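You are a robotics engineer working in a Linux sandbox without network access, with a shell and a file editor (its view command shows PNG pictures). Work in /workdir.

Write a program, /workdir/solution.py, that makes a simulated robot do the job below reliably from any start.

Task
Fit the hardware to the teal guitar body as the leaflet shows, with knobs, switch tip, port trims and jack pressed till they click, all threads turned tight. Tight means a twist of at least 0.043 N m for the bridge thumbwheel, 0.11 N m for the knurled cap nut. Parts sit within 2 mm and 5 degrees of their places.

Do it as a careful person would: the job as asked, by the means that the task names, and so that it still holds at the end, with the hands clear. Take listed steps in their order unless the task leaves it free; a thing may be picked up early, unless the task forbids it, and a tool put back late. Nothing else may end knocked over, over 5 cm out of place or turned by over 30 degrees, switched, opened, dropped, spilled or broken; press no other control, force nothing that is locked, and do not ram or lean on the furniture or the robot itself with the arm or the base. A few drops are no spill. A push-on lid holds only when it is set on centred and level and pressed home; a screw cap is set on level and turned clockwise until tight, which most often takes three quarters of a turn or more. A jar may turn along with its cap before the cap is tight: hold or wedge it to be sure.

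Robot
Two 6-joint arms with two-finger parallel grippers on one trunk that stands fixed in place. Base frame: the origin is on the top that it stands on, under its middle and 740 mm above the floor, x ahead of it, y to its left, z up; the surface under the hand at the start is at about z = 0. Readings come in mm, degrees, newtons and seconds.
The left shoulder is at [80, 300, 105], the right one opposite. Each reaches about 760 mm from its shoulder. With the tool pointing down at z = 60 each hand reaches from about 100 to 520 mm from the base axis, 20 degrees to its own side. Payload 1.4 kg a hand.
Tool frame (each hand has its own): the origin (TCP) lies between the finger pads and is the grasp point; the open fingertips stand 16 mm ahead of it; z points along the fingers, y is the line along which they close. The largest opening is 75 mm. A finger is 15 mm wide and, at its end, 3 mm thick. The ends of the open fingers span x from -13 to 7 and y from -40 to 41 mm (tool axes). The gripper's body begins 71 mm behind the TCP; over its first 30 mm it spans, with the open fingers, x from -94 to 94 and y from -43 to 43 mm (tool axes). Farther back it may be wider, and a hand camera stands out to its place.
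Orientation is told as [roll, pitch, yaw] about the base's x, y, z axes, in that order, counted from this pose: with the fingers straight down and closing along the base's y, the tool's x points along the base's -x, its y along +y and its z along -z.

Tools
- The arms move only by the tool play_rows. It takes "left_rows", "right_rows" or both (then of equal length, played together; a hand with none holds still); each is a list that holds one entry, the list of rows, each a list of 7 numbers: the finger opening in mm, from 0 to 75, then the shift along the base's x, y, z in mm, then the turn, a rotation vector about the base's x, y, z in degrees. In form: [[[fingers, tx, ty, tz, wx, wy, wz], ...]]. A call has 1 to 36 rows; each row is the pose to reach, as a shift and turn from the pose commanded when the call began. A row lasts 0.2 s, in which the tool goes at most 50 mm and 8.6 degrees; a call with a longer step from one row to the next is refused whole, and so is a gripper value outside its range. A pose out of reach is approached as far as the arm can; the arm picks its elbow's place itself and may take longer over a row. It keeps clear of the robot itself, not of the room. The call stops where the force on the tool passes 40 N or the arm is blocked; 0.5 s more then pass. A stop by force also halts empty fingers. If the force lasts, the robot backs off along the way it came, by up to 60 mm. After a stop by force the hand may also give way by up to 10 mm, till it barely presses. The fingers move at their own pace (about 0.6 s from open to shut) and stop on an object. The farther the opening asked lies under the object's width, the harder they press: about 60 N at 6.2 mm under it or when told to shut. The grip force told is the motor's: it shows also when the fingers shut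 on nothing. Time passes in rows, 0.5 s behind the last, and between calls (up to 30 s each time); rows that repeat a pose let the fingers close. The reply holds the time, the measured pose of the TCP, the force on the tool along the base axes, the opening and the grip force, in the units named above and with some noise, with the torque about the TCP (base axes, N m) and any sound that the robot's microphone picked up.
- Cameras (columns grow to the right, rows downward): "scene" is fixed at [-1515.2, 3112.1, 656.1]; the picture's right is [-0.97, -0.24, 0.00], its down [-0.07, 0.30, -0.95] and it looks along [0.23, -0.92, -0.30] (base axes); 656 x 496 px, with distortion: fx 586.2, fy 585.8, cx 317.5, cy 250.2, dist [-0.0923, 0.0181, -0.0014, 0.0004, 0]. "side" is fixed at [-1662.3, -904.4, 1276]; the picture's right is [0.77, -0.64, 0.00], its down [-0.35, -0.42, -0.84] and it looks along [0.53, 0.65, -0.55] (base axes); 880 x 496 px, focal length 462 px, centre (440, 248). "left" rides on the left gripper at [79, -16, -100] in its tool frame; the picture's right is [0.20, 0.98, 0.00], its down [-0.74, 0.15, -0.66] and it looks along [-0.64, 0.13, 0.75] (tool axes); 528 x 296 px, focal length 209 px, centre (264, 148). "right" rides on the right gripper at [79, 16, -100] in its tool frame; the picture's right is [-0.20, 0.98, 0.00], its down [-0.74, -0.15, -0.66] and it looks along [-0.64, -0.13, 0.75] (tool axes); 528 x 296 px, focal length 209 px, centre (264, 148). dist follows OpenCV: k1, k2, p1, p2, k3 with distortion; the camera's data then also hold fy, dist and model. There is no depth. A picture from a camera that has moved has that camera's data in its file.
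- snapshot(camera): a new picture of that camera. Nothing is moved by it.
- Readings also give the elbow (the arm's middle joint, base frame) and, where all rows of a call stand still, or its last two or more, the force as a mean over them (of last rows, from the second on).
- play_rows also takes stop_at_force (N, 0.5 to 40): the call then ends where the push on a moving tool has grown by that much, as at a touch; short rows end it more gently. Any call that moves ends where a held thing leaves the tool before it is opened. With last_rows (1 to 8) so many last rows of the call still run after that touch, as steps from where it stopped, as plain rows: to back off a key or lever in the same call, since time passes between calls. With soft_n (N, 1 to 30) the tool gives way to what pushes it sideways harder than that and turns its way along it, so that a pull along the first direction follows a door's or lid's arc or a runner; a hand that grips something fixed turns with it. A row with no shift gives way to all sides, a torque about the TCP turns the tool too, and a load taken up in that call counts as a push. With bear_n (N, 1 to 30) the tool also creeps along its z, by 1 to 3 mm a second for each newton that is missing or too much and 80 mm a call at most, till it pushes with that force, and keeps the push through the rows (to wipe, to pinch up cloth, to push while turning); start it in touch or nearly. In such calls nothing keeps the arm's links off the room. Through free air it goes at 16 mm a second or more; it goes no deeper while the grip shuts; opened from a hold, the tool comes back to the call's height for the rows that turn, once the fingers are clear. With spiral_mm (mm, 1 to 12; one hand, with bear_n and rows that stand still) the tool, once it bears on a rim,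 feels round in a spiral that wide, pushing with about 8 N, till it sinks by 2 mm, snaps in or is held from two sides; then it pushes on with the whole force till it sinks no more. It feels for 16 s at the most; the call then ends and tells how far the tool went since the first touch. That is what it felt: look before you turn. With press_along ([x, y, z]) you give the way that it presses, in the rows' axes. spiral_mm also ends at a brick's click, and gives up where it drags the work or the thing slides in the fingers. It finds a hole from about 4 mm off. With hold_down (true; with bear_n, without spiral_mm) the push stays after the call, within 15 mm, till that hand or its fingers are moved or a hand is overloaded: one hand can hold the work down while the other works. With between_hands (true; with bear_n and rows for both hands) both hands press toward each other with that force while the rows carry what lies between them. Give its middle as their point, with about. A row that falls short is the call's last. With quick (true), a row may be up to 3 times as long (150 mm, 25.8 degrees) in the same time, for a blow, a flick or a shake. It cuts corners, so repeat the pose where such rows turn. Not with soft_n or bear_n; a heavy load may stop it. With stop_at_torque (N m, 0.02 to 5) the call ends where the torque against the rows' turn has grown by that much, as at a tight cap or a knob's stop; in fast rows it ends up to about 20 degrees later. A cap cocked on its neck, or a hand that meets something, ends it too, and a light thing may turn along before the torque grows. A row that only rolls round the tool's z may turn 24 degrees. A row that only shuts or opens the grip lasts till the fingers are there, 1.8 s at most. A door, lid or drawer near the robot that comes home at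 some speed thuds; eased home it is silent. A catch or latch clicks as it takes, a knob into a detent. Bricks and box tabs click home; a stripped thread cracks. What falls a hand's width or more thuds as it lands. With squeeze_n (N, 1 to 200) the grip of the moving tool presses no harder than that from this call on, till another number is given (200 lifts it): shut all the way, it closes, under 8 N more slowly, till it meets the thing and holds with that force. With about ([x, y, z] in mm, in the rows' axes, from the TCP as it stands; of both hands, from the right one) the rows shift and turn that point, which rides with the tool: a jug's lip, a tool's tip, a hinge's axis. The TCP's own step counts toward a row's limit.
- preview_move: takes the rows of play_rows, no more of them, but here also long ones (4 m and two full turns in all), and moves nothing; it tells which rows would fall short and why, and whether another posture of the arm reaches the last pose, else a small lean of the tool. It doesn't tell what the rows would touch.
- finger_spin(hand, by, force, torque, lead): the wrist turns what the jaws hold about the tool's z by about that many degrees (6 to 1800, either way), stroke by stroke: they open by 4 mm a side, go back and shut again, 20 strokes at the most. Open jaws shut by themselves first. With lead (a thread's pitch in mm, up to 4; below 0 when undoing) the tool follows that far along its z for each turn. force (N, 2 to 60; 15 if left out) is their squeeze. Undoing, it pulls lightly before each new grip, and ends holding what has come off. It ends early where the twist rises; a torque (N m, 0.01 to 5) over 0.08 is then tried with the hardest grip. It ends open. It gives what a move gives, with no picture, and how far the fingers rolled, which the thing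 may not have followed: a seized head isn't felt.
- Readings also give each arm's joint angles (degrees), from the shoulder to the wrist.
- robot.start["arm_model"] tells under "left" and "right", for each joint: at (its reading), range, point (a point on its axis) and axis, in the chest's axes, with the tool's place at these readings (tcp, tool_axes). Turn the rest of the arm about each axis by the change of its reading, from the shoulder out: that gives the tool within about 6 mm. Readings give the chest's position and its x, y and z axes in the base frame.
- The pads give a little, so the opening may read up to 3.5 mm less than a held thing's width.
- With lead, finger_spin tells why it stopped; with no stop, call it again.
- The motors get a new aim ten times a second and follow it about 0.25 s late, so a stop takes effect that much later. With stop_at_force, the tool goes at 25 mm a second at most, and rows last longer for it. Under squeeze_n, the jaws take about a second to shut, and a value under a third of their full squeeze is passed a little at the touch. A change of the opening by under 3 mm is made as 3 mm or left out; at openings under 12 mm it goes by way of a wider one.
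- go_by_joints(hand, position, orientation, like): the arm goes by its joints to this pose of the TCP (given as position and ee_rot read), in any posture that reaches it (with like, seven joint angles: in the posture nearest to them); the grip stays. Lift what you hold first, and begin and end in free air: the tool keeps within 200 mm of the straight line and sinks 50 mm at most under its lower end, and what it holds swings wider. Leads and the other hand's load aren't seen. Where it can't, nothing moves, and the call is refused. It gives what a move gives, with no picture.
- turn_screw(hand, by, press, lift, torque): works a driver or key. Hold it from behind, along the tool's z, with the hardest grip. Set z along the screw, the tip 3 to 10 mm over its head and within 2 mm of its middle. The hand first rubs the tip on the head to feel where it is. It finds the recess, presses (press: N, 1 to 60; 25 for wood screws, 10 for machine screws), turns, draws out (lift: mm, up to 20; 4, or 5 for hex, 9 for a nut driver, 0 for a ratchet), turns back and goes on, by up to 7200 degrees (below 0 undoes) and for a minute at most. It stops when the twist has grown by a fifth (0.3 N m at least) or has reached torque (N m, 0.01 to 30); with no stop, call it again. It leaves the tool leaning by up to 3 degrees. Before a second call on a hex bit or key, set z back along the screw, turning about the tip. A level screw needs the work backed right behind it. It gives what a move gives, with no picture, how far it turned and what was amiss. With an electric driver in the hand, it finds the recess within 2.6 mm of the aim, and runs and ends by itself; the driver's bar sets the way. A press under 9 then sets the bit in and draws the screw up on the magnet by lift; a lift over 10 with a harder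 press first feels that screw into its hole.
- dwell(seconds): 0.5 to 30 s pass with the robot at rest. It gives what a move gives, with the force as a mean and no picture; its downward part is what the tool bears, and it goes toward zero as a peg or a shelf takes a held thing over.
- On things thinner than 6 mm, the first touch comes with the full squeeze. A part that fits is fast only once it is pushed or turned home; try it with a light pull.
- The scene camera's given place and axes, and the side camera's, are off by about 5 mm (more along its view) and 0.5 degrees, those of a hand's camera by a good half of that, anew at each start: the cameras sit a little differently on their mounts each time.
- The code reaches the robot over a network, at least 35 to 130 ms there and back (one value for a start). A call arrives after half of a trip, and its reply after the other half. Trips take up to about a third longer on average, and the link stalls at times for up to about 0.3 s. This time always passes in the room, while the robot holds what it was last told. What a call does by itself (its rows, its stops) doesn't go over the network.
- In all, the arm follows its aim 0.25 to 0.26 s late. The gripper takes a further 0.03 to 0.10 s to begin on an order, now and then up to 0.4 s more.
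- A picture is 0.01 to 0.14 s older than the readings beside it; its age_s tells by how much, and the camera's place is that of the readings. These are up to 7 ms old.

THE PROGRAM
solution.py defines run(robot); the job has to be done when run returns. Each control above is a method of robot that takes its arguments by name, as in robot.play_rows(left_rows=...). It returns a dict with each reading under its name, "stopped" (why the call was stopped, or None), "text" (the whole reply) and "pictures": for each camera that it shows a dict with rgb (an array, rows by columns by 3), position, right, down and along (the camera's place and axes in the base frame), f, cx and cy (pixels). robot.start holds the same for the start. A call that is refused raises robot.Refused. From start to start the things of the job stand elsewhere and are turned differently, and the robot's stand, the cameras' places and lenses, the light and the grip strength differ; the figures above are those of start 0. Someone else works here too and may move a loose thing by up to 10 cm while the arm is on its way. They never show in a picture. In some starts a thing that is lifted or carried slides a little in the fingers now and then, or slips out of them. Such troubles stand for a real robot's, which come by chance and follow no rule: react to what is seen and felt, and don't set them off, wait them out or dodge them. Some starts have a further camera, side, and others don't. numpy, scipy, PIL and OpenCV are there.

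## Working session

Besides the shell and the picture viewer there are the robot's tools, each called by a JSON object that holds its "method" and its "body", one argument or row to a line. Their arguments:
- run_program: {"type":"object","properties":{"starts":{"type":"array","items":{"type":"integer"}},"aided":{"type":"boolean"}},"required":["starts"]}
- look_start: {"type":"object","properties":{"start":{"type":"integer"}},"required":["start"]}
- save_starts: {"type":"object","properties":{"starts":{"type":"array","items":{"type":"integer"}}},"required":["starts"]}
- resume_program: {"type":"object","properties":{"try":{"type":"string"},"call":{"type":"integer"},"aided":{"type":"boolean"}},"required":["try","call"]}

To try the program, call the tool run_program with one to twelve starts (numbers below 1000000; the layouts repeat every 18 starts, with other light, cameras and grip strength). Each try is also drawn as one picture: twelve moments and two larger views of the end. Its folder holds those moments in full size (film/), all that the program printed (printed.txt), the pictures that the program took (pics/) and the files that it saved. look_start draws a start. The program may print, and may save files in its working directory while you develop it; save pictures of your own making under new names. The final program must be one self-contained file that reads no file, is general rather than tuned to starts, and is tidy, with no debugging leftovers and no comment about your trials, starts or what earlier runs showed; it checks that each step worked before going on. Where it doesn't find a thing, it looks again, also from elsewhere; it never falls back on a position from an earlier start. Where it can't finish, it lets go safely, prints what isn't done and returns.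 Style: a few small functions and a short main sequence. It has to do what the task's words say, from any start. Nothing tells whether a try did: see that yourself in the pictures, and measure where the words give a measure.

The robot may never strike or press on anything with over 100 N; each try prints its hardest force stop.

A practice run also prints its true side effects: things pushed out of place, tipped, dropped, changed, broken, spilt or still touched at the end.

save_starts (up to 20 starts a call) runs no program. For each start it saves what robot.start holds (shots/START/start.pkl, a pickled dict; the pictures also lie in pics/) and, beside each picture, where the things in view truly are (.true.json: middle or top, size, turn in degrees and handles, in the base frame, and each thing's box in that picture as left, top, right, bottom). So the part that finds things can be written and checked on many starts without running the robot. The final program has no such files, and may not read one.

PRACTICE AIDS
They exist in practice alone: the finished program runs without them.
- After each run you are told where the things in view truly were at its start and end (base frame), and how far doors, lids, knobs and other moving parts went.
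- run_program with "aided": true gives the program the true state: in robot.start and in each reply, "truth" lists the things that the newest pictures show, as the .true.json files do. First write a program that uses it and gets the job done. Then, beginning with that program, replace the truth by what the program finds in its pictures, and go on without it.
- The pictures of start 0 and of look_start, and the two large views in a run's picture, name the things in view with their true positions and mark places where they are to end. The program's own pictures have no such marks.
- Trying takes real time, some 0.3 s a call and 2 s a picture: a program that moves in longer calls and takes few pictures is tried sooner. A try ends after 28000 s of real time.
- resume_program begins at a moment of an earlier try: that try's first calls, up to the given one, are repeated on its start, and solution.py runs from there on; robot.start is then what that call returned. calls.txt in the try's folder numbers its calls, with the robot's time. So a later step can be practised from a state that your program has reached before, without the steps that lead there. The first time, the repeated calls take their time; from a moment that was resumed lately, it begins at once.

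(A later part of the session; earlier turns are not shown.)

View /workdir/tmp/v.png

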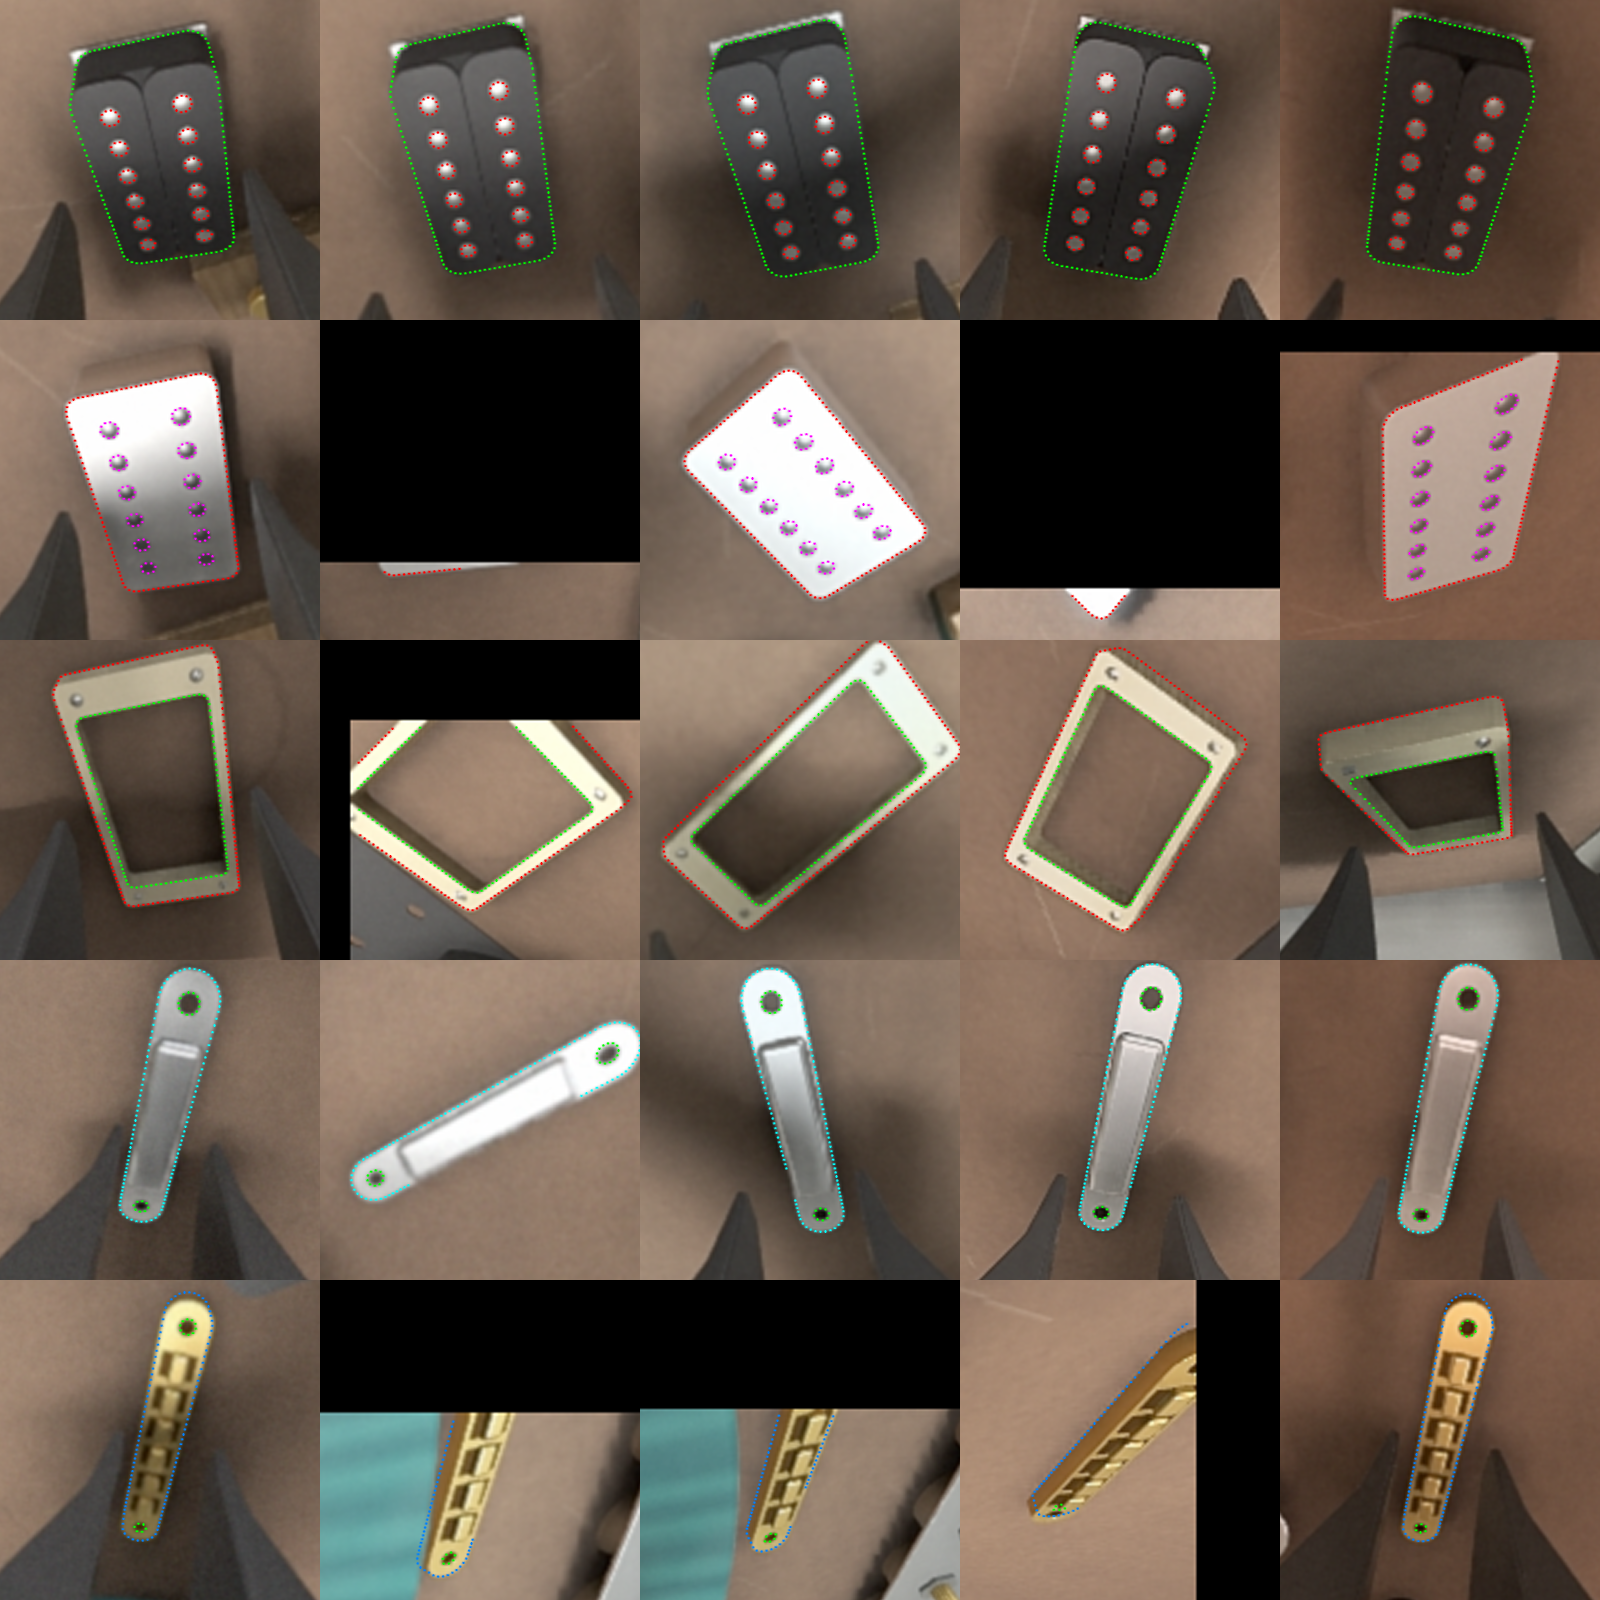

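```bash
cd /workdir && wc -l src/*.py
```

```text
  134 src/p1_geo.py
  168 src/p2_shapes.py
  238 src/p3_vision.py
  141 src/p4_gauge.py
  247 src/p5_scene.py
  189 src/p6_arm.py
  136 src/p7_cell.py
   98 src/p8a_plan.py
  254 src/p8b_skills.py
   22 src/p9_main.py
 1627 total
```

```bash
cd /workdir && cat src/p1*.py src/p2*.py src/p3*.py
```

```text
"""Fits the hardware to the teal guitar body, in the order of the leaflet.

Lengths are in mm, angles in degrees, poses are 4 x 4 matrices. The world frame is the base frame.
Only the hand cameras are used.
"""
import copy
from dataclasses import dataclass, field

import cv2
import numpy as np
from numpy.linalg import inv
from scipy.linalg import block_diag
from scipy.spatial.transform import Rotation


class Trouble(Exception):
    """A step did not work."""


# ------------------------------------------------------------------------------------ poses

def pose(shift=(0, 0, 0), turn=(0, 0, 0)):
    """The pose of a shift and a rotation vector."""
    T = np.eye(4)
    T[:3, :3] = cv2.Rodrigues(np.radians(np.asarray(turn, float)))[0]
    T[:3, 3] = shift
    return T


def flat(x=0, y=0, z=0, yaw=0):
    return pose((x, y, z), (0, 0, yaw))


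def twist(T):
    """Shift and rotation vector of a pose."""
    return np.concatenate([T[..., :3, 3], Rotation.from_matrix(T[..., :3, :3]).as_rotvec(degrees=True)], -1)


def adjoint(T):
    """The matrix that takes small twists from a pose's own axes to those that it is given in."""
    A = np.zeros(T.shape[:-2] + (6, 6))
    A[..., :3, :3] = A[..., 3:, 3:] = T[..., :3, :3]
    A[..., :3, 3:] = np.radians(np.cross(T[..., :3, 3:], T[..., :3, :3], axis=-2))
    return A


def carry(T, points):
    """Points moved by a pose, or by each of a row of poses."""
    return np.asarray(points, float) @ T[..., :3, :3].swapaxes(-1, -2) + (T[:, None] if T.ndim > 2 else T)[..., :3, 3]


def step_to(A, B):
    """Shift and turn from pose A to pose B, in the axes that both are given in."""
    return np.r_[B[:3, 3] - A[:3, 3], twist(B @ inv(A))[3:]]


def stepped(T, step):
    out = pose(turn=step[3:]) @ T
    out[:3, 3] = T[:3, 3] + step[:3]
    return out


def yaw_of(T):
    return np.degrees(np.arctan2(T[1, 0], T[0, 0]))


def tilt_of(T):
    return np.degrees(np.arccos(np.clip(T[..., 2, 2], -1, 1)))


def norm(v):
    return np.linalg.norm(v, axis=-1)


def ramp(value, zero, one):
    return np.clip((value - zero) / (one - zero), 0, 1)


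def raised_to(points, z):
    return np.concatenate([points, np.full(points.shape[:-1] + (1,), z)], -1)


def grid(*axes):
    return np.stack(np.meshgrid(*axes, indexing='ij'), -1).reshape(-1, len(axes))


# ------------------------------------------------------------------------------------ kinematics

DOWN = pose(turn=(0, 180, 0))
SHOULDERS = {'left': flat(60, 300, 105), 'right': flat(60, -300, 105)}
LOWEST = np.array([-148, -88, 22, -88, -88, -118])
HIGHEST = np.array([148, 118, 175, 88, 88, 118])
LINKS = ((0, 0, 0), (20, 0, 0), (0, 0, 264), (245, 0, 60), (0, 0, -74), (0, 0, 0))
AXES = np.eye(3)[[2, 1, 1, 1, 0, 2]]
UPRIGHT = np.array([0, 0, 90, 90, 0, 0])
WRIST_TO_TOOL = flat(-44, 0, -166.3) @ DOWN


def chain(joints):
    """Poses of the six links and of the tool, seen from the shoulder, for rows of joint angles."""
    angles = np.radians(np.atleast_2d(joints) - UPRIGHT)
    frames, T = [], np.eye(4)
    for link, axis, angle in zip(LINKS, AXES, angles.T[:, :, None, None]):
        cross = np.cross(np.eye(3), axis)
        joint = np.tile(pose(link), (len(angle), 1, 1))
        joint[:, :3, :3] += np.sin(angle) * cross + (1 - np.cos(angle)) * cross @ cross
        T = T @ joint
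        frames.append(T)
    return frames + [T @ WRIST_TO_TOOL]


def solve_joints(tools):
    """Joint angles for tool poses seen from the shoulder; where the arm is too short, it is stretched."""
    x, y, z, _ = np.moveaxis(tools @ inv(WRIST_TO_TOOL), (-2, -1), (0, 1))
    swing = np.arctan2(y[3], x[3])
    x, y = x * np.cos(swing) + y * np.sin(swing), y * np.cos(swing) - x * np.sin(swing)
    pitch = np.arctan2(x[2], z[2])
    out, up = x[3] + 74 * np.sin(pitch) - 20, z[3] + 74 * np.cos(pitch)
    upper, fore = 264, np.hypot(245, 60)
    bend = np.arccos(np.clip((out ** 2 + up ** 2 - upper ** 2 - fore ** 2) / (2 * upper * fore), -1, 1))
    shoulder = np.arctan2(out, up) - np.arctan2(fore * np.sin(bend), upper + fore * np.cos(bend))
    elbow = bend + np.arctan2(60, 245)
    return np.degrees(np.stack([swing, shoulder, elbow, pitch + np.pi - shoulder - elbow,
                                -np.arcsin(np.clip(y[2], -1, 1)), np.arctan2(y[0], y[1])], -1))


def room_in(joints):
    """How far the joints are from their nearest limit."""
    return np.minimum(joints - LOWEST, HIGHEST - joints).min(-1)


def aimed(place, heading, tilt, bank=0):
    """The tool at a place, leaning by tilt toward heading, where its camera then looks too."""
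    return flat(*place, heading) @ pose(turn=(0, -tilt, 0)) @ pose(turn=(bank, 0, 0)) @ DOWN


# ------------------------------------------------------------------------------------ shapes

# An edge's tone: how its inside differs from its outside in log brightness, redness and blueness.
ANY, LIGHT, DARK, GOLD, WARM, COOL = range(6)
TONES = np.array([(0, 0, 0), (1, -0.5, 0.5), (-1, -1, 1), (0, 0.3, -0.7), (0, 0.7, 0), (0.3, -1, 1)])
GLARE = np.array([0.3, -0.6, 0])


@dataclass
class Piece:
    """A convex solid or a flat mark. Its outline in a picture is an edge, unless tone is None."""
    points: np.ndarray
    tone: int
    solid: bool = True


def block(x, y, half_x, half_y, corner, profile, tone):
    """A box with round corners; profile lists heights, or (height, inset) pairs."""
    rings, arc = [], np.linspace(0, 90, 4 if corner < 4 else 8)
    angles = np.radians(np.concatenate([arc + 90 * k for k in range(4)]))
    signs = np.repeat([(1, 1), (-1, 1), (-1, -1), (1, -1)], len(arc), axis=0)
    for level in profile:
        z, inset = level if isinstance(level, tuple) else (level, 0)
        ring = ((x, y) + signs * (half_x - corner, half_y - corner)
                + (corner - inset) * np.c_[np.cos(angles), np.sin(angles)])
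        rings.append(np.c_[ring, np.full(len(ring), z)])
    return Piece(np.vstack(rings), tone, len(profile) > 1)


def drum(x, y, radius, profile, tone):
    return block(x, y, radius, radius, radius, profile, tone)


def poles(tone):
    return [drum(x, y, 2.5, [22.3], tone) for x, y in grid([-9.5, 9.5], np.arange(-2.5, 3) * 10.1)]


def trim(radius):
    return [drum(0, 0, radius, [12, 13.5, (15, 1.5)], GOLD), drum(0, 0, radius - 3.4, [(0, 1), 1.5, 12], GOLD),
            drum(0, 0, radius - 5.6, [15], DARK)]


def sunk(shape, level):
    """What shows of a shape that is sunk into a surface at this height."""
    return [Piece(np.maximum(piece.points, (-999, -999, level)), piece.tone, piece.solid)
            for piece in shape if piece.points[:, 2].max() > level]


@dataclass
class Grip:
    """Where the fingertips go on a part at rest, and how wide it is there; heading 0 closes along y."""
    point: tuple
    heading: float
    width: float
    cost: float = 0


@dataclass(eq=False)
class Kind:
    """A sort of thing. It looks the same in so many turns about its z axis."""
    name: str
    shape: list
    turns: int
    grips: list = field(default_factory=list)

    def __post_init__(self):
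        self.points = np.vstack([piece.points for piece in self.shape])
        self.height, self.radius = self.points[:, 2].max(), norm(self.points[:, :2]).max()


ROUND = 24
BODY_TOP = 38
CAVITIES = [(0, 0), (0, -84)]
SLOT, JACK_HOLE = (-95.1, 48), (-137.1, 63)
LARGE_PORT, SMALL_PORTS = (108.1, 26), [(116.1, 65.1), (93.1, -18)]
POSTS, STUDS = [(37, 45), (-37, 45)], [(42, 100), (-42, 100)]
SHAFTS, LEVER = [(0, y) for y in (63, 32, 1, -30)], (0, -61)
OUTLINE = np.array([(129, -182), (110, -195), (-31, -183), (-98, -137), (-151, 6), (-160, 47), (-160, 74),
                    (-153, 103), (-138, 130), (-116, 151), (-92, 163), (-56, 171), (38, 172), (114, 154),
                    (140, 138), (157, 119), (172, 85), (173, 45), (135, -167)])

BODY = Kind('guitar body', [
    *[block(*at, 35.7, 20, 3, [0], WARM) for at in CAVITIES], block(*SLOT, 12.8, 75.6, 5, [0], WARM),
    *[drum(*at, 12.3, [0], WARM) for at in SMALL_PORTS], drum(*LARGE_PORT, 16.3, [0], WARM),
    drum(*JACK_HOLE, 7.6, [0], ANY),
    *[drum(*at, 6.1, [0, 2.2], WARM) for at in POSTS], *[drum(*at, 2.1, [2.2, 20], None) for at in POSTS],
    *[drum(*at, 7.1, [0, 3.3], WARM) for at in STUDS], *[drum(*at, 3, [3.3, 20], None) for at in STUDS],
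    Piece(np.array([(*at, z) for at in OUTLINE for z in (-BODY_TOP, -0.1)]), None)], 1)
BOARD = Kind('peg board', [block(0, 0, 20, 125, 1, [0, 14], GOLD), drum(0, 100, 7.5, [14], DARK)], 1)
PICKUP_GRIPS = [Grip((0, 0, 14), 90, 38), Grip((0, 0, 14), 0, 70, 60)]
BLACK = Kind('black pickup', [block(0, 0, 18.8, 34.8, 6, [1, 22], DARK), *poles(LIGHT)], 2, PICKUP_GRIPS)
SILVER = Kind('silver pickup', [block(0, 0, 19, 35, 4.5, [0, 22], COOL), block(0, 0, 18.7, 34.7, 4.5, [22], LIGHT),
                                *poles(DARK)], 2, PICKUP_GRIPS)
RING = Kind('pickup ring', [block(0, 0, 23, 45.5, 3, [0, 8], LIGHT), block(0, 0, 19.6, 35.6, 2, [8], DARK)], 2,
            [Grip((0, 0, 2), 90, 46)])
TAILPIECE = Kind('tailpiece', [block(0, 0, 9, 51, 9, [0, 8.5], COOL), block(0, 0, 7.8, 30.5, 1.5, [8.5, 10.5, (12, 1.4)], COOL),
                               *[drum(0, y, 3, [8.5], DARK) for y in (42, -42)]], 2, [Grip((0, 0, 2), 90, 18)])
BRIDGE = Kind('bridge', [block(0, 0, 6.5, 43.5, 6.5, [0, 8], GOLD), block(0, 0, 3, 29, 1, [8, 12], None),
                         *[drum(0, y, 2.4, [8], DARK) for y in (37, -37)]], 2, [Grip((0, 0, 2), 90, 13)])
PANEL = Kind('control panel', [
    block(0, 0, 17.5, 88, 17.5, [19, 20.5], COOL), block(0, 0, 11, 73, 5, [0, 19], None),
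    *[drum(*at, 3, [22.5, 33.5, (35, 1.5)], GOLD) for at in SHAFTS], *[drum(*at, 6, [20.5, 22.5], DARK) for at in SHAFTS],
    drum(*LEVER, 7.5, [20.5, 22.5], DARK), drum(*LEVER, 3.4, [22.5, 28], ANY), drum(*LEVER, 1.7, [28, 37], None)], 1,
    [Grip((*SHAFTS[2], 24), heading, 6) for heading in range(0, 360, 30)])
KNOB = Kind('knob', [drum(0, 0, 9.5, [0, 16, (18, 1.2)], DARK)], ROUND, [Grip((0, 0, 6), 0, 19)])
NUT = Kind('cap nut', [drum(0, 0, 8, [0, 12.5, (14, 1)], COOL), drum(0, 0, 7, [14], ANY)], ROUND, [Grip((0, 0, 4), 0, 16)])
WHEEL = Kind('thumbwheel', [drum(0, 0, 9, [0, 6], GOLD), drum(0, 0, 2.7, [6], DARK), drum(0, 0, 8.7, [6], ANY)], ROUND,
             [Grip((0, 0, 1), 0, 18)])
TIP = Kind('switch tip', [drum(0, 0, 4.9, [(0, 0.5), 10, (13.5, 0.3), (16, 2), (17, 3.5)], GOLD)], ROUND,
           [Grip((0, 0, 4), 0, 10)])
JACK = Kind('jack', [drum(0, 0, 7.5, [(0, 0.8), 1.5, 21.2], COOL), drum(0, 0, 11, [21.2, 23.5], COOL),
                     drum(0, 0, 7.6, [23.5, 29.5], COOL), drum(0, 0, 3, [29.5], DARK)], ROUND, [Grip((0, 0, 18), 0, 22)])
LARGE_TRIM = Kind('large port trim', trim(19.5), ROUND, [Grip((0, 0, 9), 0, 39)])
SMALL_TRIM = Kind('small port trim', trim(15.5), ROUND, [Grip((0, 0, 9), 0, 31)])
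PEGS = [(kind, flat(0, y, 20)) for kind, y in zip((WHEEL, WHEEL, NUT, NUT, TIP), range(-100, 100, 40))]
COLOURS = {BOARD: (0.45, 0.24, -0.38), BLACK: (-0.57, 0.04, -0.04), SILVER: (0.25, 0.06, -0.07), RING: (0.2, 0.15, -0.2),
           TAILPIECE: (0.33, 0.05, -0.08), BRIDGE: (0.34, 0.17, -0.5), PANEL: (0.33, 0.04, -0.07), KNOB: (-0.6, 0.11, -0.08),
           NUT: (0.15, 0.1, -0.1), WHEEL: (0.4, 0.2, -0.5), TIP: (0.2, 0.43, -0.75), JACK: (0.1, 0.09, -0.09),
           LARGE_TRIM: (0, 0.15, -0.38), SMALL_TRIM: (0, 0.15, -0.38)}
STOCK = {BOARD: 1, BLACK: 1, SILVER: 1, RING: 2, TAILPIECE: 1, BRIDGE: 1, PANEL: 1, KNOB: 4, JACK: 1,
         LARGE_TRIM: 1, SMALL_TRIM: 2}


@dataclass(eq=False)
class Rest:
    """A way in which a kind of thing lies on the bench, with the grips that it then offers."""
    kind: Kind
    pose: np.ndarray
    turns: int
    grips: list


UPRIGHTS = {kind: Rest(kind, np.eye(4), kind.turns, kind.grips) for kind in (*STOCK, NUT, WHEEL, TIP)}
LYING_JACK = Rest(JACK, flat(z=9.6) @ pose(turn=(0, 80, 0)) @ flat(z=-15), 1,
                  [Grip((7.2, 0, 5.5), heading, 22) for heading in (0, 180)])
RESTS = [*UPRIGHTS.values(), LYING_JACK]

# A finger in sections across z; each has its corners on the camera's side and on the far side.
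FINGER = np.array([[(5.9, 0, 14.3), (5.9, 3, 14.3), (-6.3, 0, 14.3), (-6.3, 3, 14.3)],
                   [(5.8, 0, -11.2), (5.8, 7.3, -11.2), (-27.4, 0.6, -11.2), (-27.4, 7.3, -11.2)],
                   [(5.8, 3.1, -55), (5.8, 25.5, -55), (-69.6, 3.9, -55), (-69.6, 15, -55)]])
FINGERTIP = 16


def hand_shape(gap):
    """The fingers and the palm, as the hand's camera sees them."""
    finger, root = FINGER + (0, gap / 2, 0), grid([-70, 8], gap / 2 + np.array([3, 29]), [-53, -75])
    return [*[Piece(np.vstack(finger[k:k + 2]) * (1, side, 1), DARK) for side in (1, -1) for k in (0, 1)],
            *[Piece(root * (1, side, 1), None) for side in (1, -1)], Piece(grid([-94, -3], [-62, 62], [-85, -61]), None)]


def finger_points(gap):
    """Points all over the fingers."""
    points = []
    for z in (FINGERTIP, 12, 7, 1, -6, -15, -27, -41, -55):
        near, far = np.transpose([np.interp(-z, -FINGER[:, 0, 2], c) for c in FINGER.reshape(3, 12).T]).reshape(2, 2, 3)
        points.append(np.linspace(near, far, 6).reshape(-1, 3) * (1, 1, 0) + (0, gap / 2, z))
    return np.vstack([np.vstack(points) * (1, side, 1) for side in (1, -1)])


def palm_points(side):
    """Points all over the gripper's body and its camera, which sits to one side."""
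    across = side + np.linspace(-22, 22, 4)
    return np.vstack([grid(np.linspace(-94, 10, 7), np.linspace(-45, 45, 7), [-65, -100]),
                      grid([30, 55], across, [-100]), grid([80, 98], across, [-86]), grid([113], across, [-103, -125]),
                      grid([-80, -44, -8], [-35, 0, 35], [-130, -165, -200])])


# ------------------------------------------------------------------------------------ pictures

BENCH_HUE, TEAL_HUE = np.array([0.22, -0.19]), np.array([-0.48, -0.04])


def log_colour(rgb):
    """Log brightness, redness and blueness."""
    red, green, blue = np.moveaxis(np.log(np.maximum(rgb, 0) + 6), -1, 0)
    return np.stack([(red + green) / 2, red - green, blue - green], -1)


def sample(image, pixels):
    pixels = (pixels - 0.5).astype(np.float32)
    return cv2.remap(image, pixels[..., 0], pixels[..., 1], cv2.INTER_LINEAR, borderMode=cv2.BORDER_REPLICATE)


def hull_of(pixels):
    return cv2.convexHull(pixels.astype(np.float32))[:, 0]


def within(polygon, pixels, margin):
    """Which pixels lie within margin of a convex polygon."""
    sides = np.roll(polygon, -1, 0) - polygon
    out = np.c_[sides[:, 1], -sides[:, 0]] / np.maximum(norm(sides), 1e-9)[:, None]
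    return (pixels @ out.T - (polygon * out).sum(1) < margin).all(1)


def paint(image, pixels, value, margin=0):
    """Fills the convex hull of pixels, and a margin around it."""
    hull = ((hull_of(pixels.clip(-9000, 9000)) - 0.5) * 8).astype(np.int32)
    cv2.fillConvexPoly(image, hull, value, shift=3)
    if margin:
        cv2.polylines(image, [hull], True, value, 2 * margin - 1, shift=3)


def clearness(contrast, tones):
    """From 0 to 1: how well a step in log colour, inside less outside, passes for an edge of a tone."""
    strength = norm(contrast * (1, 1.5, 1.2))
    signed = np.where(tones == ANY, strength * 0.7, (contrast * TONES[tones]).sum(-1))
    signed = np.where(tones == GOLD, np.maximum(signed, contrast @ GLARE), signed)
    return np.tanh(np.maximum(signed - 0.02, 0) / 0.14)


class View:
    """A picture with its camera's pose in the world; hidden marks the pixels to leave out.

    Its methods take models: lists of (shape, pose) pairs, the upper ones first.
    """

    def __init__(self, picture, camera):
        self.camera = camera
        self.f, self.centre = picture['f'], np.array([picture['cx'], picture['cy']])
        rgb = picture['rgb']
        if picture.get('dist') is not None:
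            lens, even = (np.array([[self.f, 0, picture['cx']], [0, fy, picture['cy']], [0, 0, 1]])
                          for fy in (picture.get('fy', self.f), self.f))
            rgb = cv2.undistort(rgb, lens, np.array(picture['dist'], float), None, even)
        self.rgb = cv2.GaussianBlur(rgb.astype(np.float32), (0, 0), 0.5)
        self.size = np.array(rgb.shape[1::-1])
        self.hidden = np.zeros(rgb.shape[:2], np.uint8)
        self.colour = log_colour(self.rgb)

    def balance(self, cast):
        """Takes out exposure and colour cast, by the bench top and the guitar's lacquer; gives the cast."""
        pixels = grid(np.arange(4, self.size[0], 6), np.arange(4, self.size[1], 6))
        ground = self.on_level(pixels, 20)[:, :2]
        near = (norm(ground - self.camera[:2, 3]) < 400) & (ground[:, 0] > 0) & (ground[:, 0] < 580)
        colours = self.at(self.colour, pixels[near & self.shows(pixels)])
        off = np.vstack([colours - (0, *BENCH_HUE), colours - (0, *TEAL_HUE)])
        for width in (0.2, 0.14, 0.1, 0.07):
            alike = off[norm(off[:, 1:] - cast[1:]) < width]
            if len(alike) > 60:
                cast = np.median(alike, 0)
        self.colour = self.colour - np.float32(cast)
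        return cast

    def project(self, points):
        local = carry(inv(self.camera), points)
        return self.centre + self.f * local[..., :2] / np.maximum(local[..., 2:], 5)

    def depth(self, points):
        return carry(inv(self.camera), points)[..., 2]

    def on_level(self, pixels, z):
        """The points at height z that pixels show."""
        rays = raised_to((pixels - self.centre) / self.f, 1) @ self.camera[:3, :3].T
        return self.camera[:3, 3] + rays * (z - self.camera[2, 3]) / np.minimum(rays[..., 2:], -1e-3)

    def at(self, image, pixels):
        column, row = np.moveaxis(np.clip(pixels, 0, self.size - 1).astype(int), -1, 0)
        return image[row, column]

    def shows(self, pixels, border=3):
        return ((pixels > border) & (pixels < self.size - border)).all(-1) & (self.at(self.hidden, pixels) == 0)

    def shadow(self, model, margin):
        """The pixels that the solids of a model cover."""
        mask = np.zeros_like(self.hidden)
        for shape, T in model:
            for points in (carry(T, piece.points) for piece in shape if piece.solid):
                if self.depth(points).max() > 5:
                    paint(mask, self.project(points), 1, margin)
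        return mask

    def behind(self, model, margin=2):
        """A copy of this view that leaves out what a model covers."""
        other = copy.copy(self)
        other.hidden = self.hidden | self.shadow(model, margin)
        return other

    def bare(self):
        """The pixels that show the bench top: those that look like the bench around them."""
        colour = cv2.GaussianBlur(self.colour, (0, 0), 0.6)
        off = colour - np.float32((0, *BENCH_HUE))
        bare = (norm(off[..., 1:]) < 0.09) & (off[..., 0] < 0.3) & (off[..., 0] > -1) & (self.hidden == 0)
        for width in (61, 41, 25):
            weight = cv2.erode(bare.astype(np.float32), None)[..., None] + 1e-4
            around = cv2.blur(off * weight, (width, width)) / cv2.blur(weight, (width, width))[..., None]
            around *= cv2.blur(weight, (width, width))[..., None] > 0.02
            odd = off - around
            bare = ((norm(odd[..., 1:] * (1, 0.8)) < 0.075) & (odd[..., 0] < 0.2) & (odd[..., 0] > -0.4)
                    & (norm(off[..., 1:]) < 0.16) & (self.hidden == 0))
        return bare

    def teal(self):
        return norm(self.colour[..., 1:] - TEAL_HUE) < 0.25

    def edges(self, model, spacing=1.6):
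        """Points along the visible edges of a model: places, pixels, outward normals and tones."""
        found, nearer = [np.zeros((0, 8))], []
        for shape, T in model:
            eye = carry(inv(T), self.camera[:3, 3])
            for piece in sorted(shape, key=lambda p: (abs(eye[2] - p.points[:, 2].mean()), p.solid)):
                points = carry(T, piece.points)
                if not (piece.solid or eye[2] > piece.points[0, 2]) or self.depth(points).min() < 10:
                    continue
                pixels = self.project(points)
                order = cv2.convexHull(pixels.astype(np.float32), returnPoints=False).ravel()
                box = pixels.min(0), pixels.max(0)
                if len(order) < 3 or (box[0] > self.size).any() or (box[1] < 0).any():
                    continue
                if piece.tone is not None:
                    rows = self.along(points[order], pixels[order], spacing, piece.tone)
                    for hull, least, most in nearer:
                        if (least < box[1]).all() and (most > box[0]).all():
                            rows = rows[~within(hull, rows[:, 3:5], 1.0)]
                    found.append(rows)
                if piece.solid:
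                    nearer.append((pixels[order], *box))
        rows = np.vstack(found)
        rows = rows[self.shows(rows[:, 3:5])]
        return rows[:, :3], rows[:, 3:5], rows[:, 5:7], rows[:, 7].astype(int)

    def along(self, points, pixels, spacing, tone):
        sides = np.roll(pixels, -1, 0) - pixels
        ends = np.r_[0, np.cumsum(norm(sides))]
        at = np.linspace(0, ends[-1], int(np.clip(ends[-1] / spacing, 4, 300)), endpoint=False)
        side = np.searchsorted(ends, at, 'right').clip(1, len(sides)) - 1
        length = np.maximum(norm(sides)[side], 1e-9)[:, None]
        places = points[side] + (np.roll(points, -1, 0) - points)[side] * (at - ends[side])[:, None] / length
        return np.c_[places, self.project(places), sides[side, ::-1] * (1, -1) / length, np.full(len(at), tone)]

    def nearest_edges(self, pixels, normals, tones, reach):
        """For each edge point, how far along its normal the picture's edge lies, and how clear it is."""
        steps = np.arange(-reach - 2, reach + 2.1, 0.5)
        line = pixels[:, None] + steps[:, None] * normals[:, None]
        aside = 0.6 * normals[:, None, ::-1] * (1, -1)
        profile = (sample(self.rgb, line + aside) + sample(self.rgb, line - aside)) / 2
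        slope = norm(profile[:, 5:-3] - profile[:, 3:-5])
        colour = log_colour(profile)
        clear = clearness(colour[:, 2:-6] - colour[:, 6:-2], tones[:, None])[:, 1:-1]
        before, peak, after = slope[:, :-2], slope[:, 1:-1], slope[:, 2:]
        score = clear * (peak >= np.maximum(before, after)) * np.exp(-0.5 * (steps[5:-5] / reach) ** 2)
        best = np.arange(len(pixels)), score.argmax(1)
        between = 0.25 * (before - after)[best] / np.minimum((before - 2 * peak + after)[best], -1e-6)
        return steps[5:-5][best[1]] + between.clip(-0.3, 0.3), clear[best] * (score[best] > 0)


def moved(move, model):
    return [(shape, move @ T) for shape, T in model]


@dataclass
class Match:
    """move brings a model to where a picture shows it; support is the share of its edges found.

    certainty is the inverse covariance of the camera's pose against the model, in the camera's axes.
    """
    move: np.ndarray
    support: float = 0.0
    count: int = 0
    certainty: np.ndarray = None


def fit(view, model, frame, spread, reaches=(4, 2.5, 1.5, 1.5), start=np.eye(4)):
    """Fits a model to a picture by its edges, beginning with the move start.

    spread tells how far it may lie off, as shifts along and turns about the axes of frame.
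    """
    state, prior = np.r_[twist(inv(frame) @ start @ frame), 0], np.diag(1 / np.r_[spread, 0.15] ** 2)
    for reach in reaches:
        now = frame @ pose(state[:3], state[3:6])
        places, pixels, normals, tones = view.edges(moved(now @ inv(frame), model))
        if len(places) < 8:
            return Match(np.eye(4))
        offsets, clear = view.nearest_edges(pixels, normals, tones, reach)
        local = carry(inv(view.camera), places)
        pull = np.c_[normals, -(normals * local[:, :2]).sum(1) / local[:, 2]] * view.f / local[:, 2:]
        pull = pull @ view.camera[:3, :3].T
        slopes = np.c_[pull @ frame[:3, :3], np.radians(np.cross(places - now[:3, 3], pull) @ frame[:3, :3]),
                       np.ones(len(pull))]
        change = np.zeros(7)
        for width in (reach / 2, reach / 3, reach / 4, reach / 4):
            misses = offsets - state[6] - slopes @ change
            weights = 3 * clear / (1 + (misses / width) ** 2) ** 2
            hold = slopes.T @ (slopes * weights[:, None])
            change += np.linalg.solve(hold + prior, slopes.T @ (weights * misses) - prior @ (state + change))
        state += change
    certainty = hold[:6, :6] - np.outer(hold[6, :6], hold[6, :6]) / (hold[6, 6] + prior[6, 6])
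    lever = adjoint(inv(pose(now[:3, 3] - frame[:3, 3]) @ frame) @ view.camera)
    return Match(frame @ pose(state[:3], state[3:6]) @ inv(frame), np.mean(clear * (abs(misses) < 0.8)), len(places),
                 lever.T @ certainty @ lever)


def slide(view, model, pivot, reach):
    """Slides a model over the picture by up to reach pixels; gives the level move that fits best."""
    _, pixels, normals, tones = view.edges(model, spacing=2.5)
    if len(pixels) < 8:
        return np.eye(4)
    pick = slice(None, None, len(pixels) // 120 + 1)
    shifts = grid(*[np.linspace(-reach, reach, min(2 * reach + 1, 31))] * 2)
    at, out = pixels[pick] + shifts[:, None], 1.1 * normals[pick]
    clear = clearness(sample(view.colour, at - out) - sample(view.colour, at + out), tones[pick])
    scores = (clear * view.shows(at)).mean(1) * (1 - 0.1 * (norm(shifts) / reach) ** 2)
    pixel = np.median(pixels, 0)
    return pose(view.on_level(pixel + shifts[scores.argmax()], pivot[2]) - view.on_level(pixel, pivot[2]))
```

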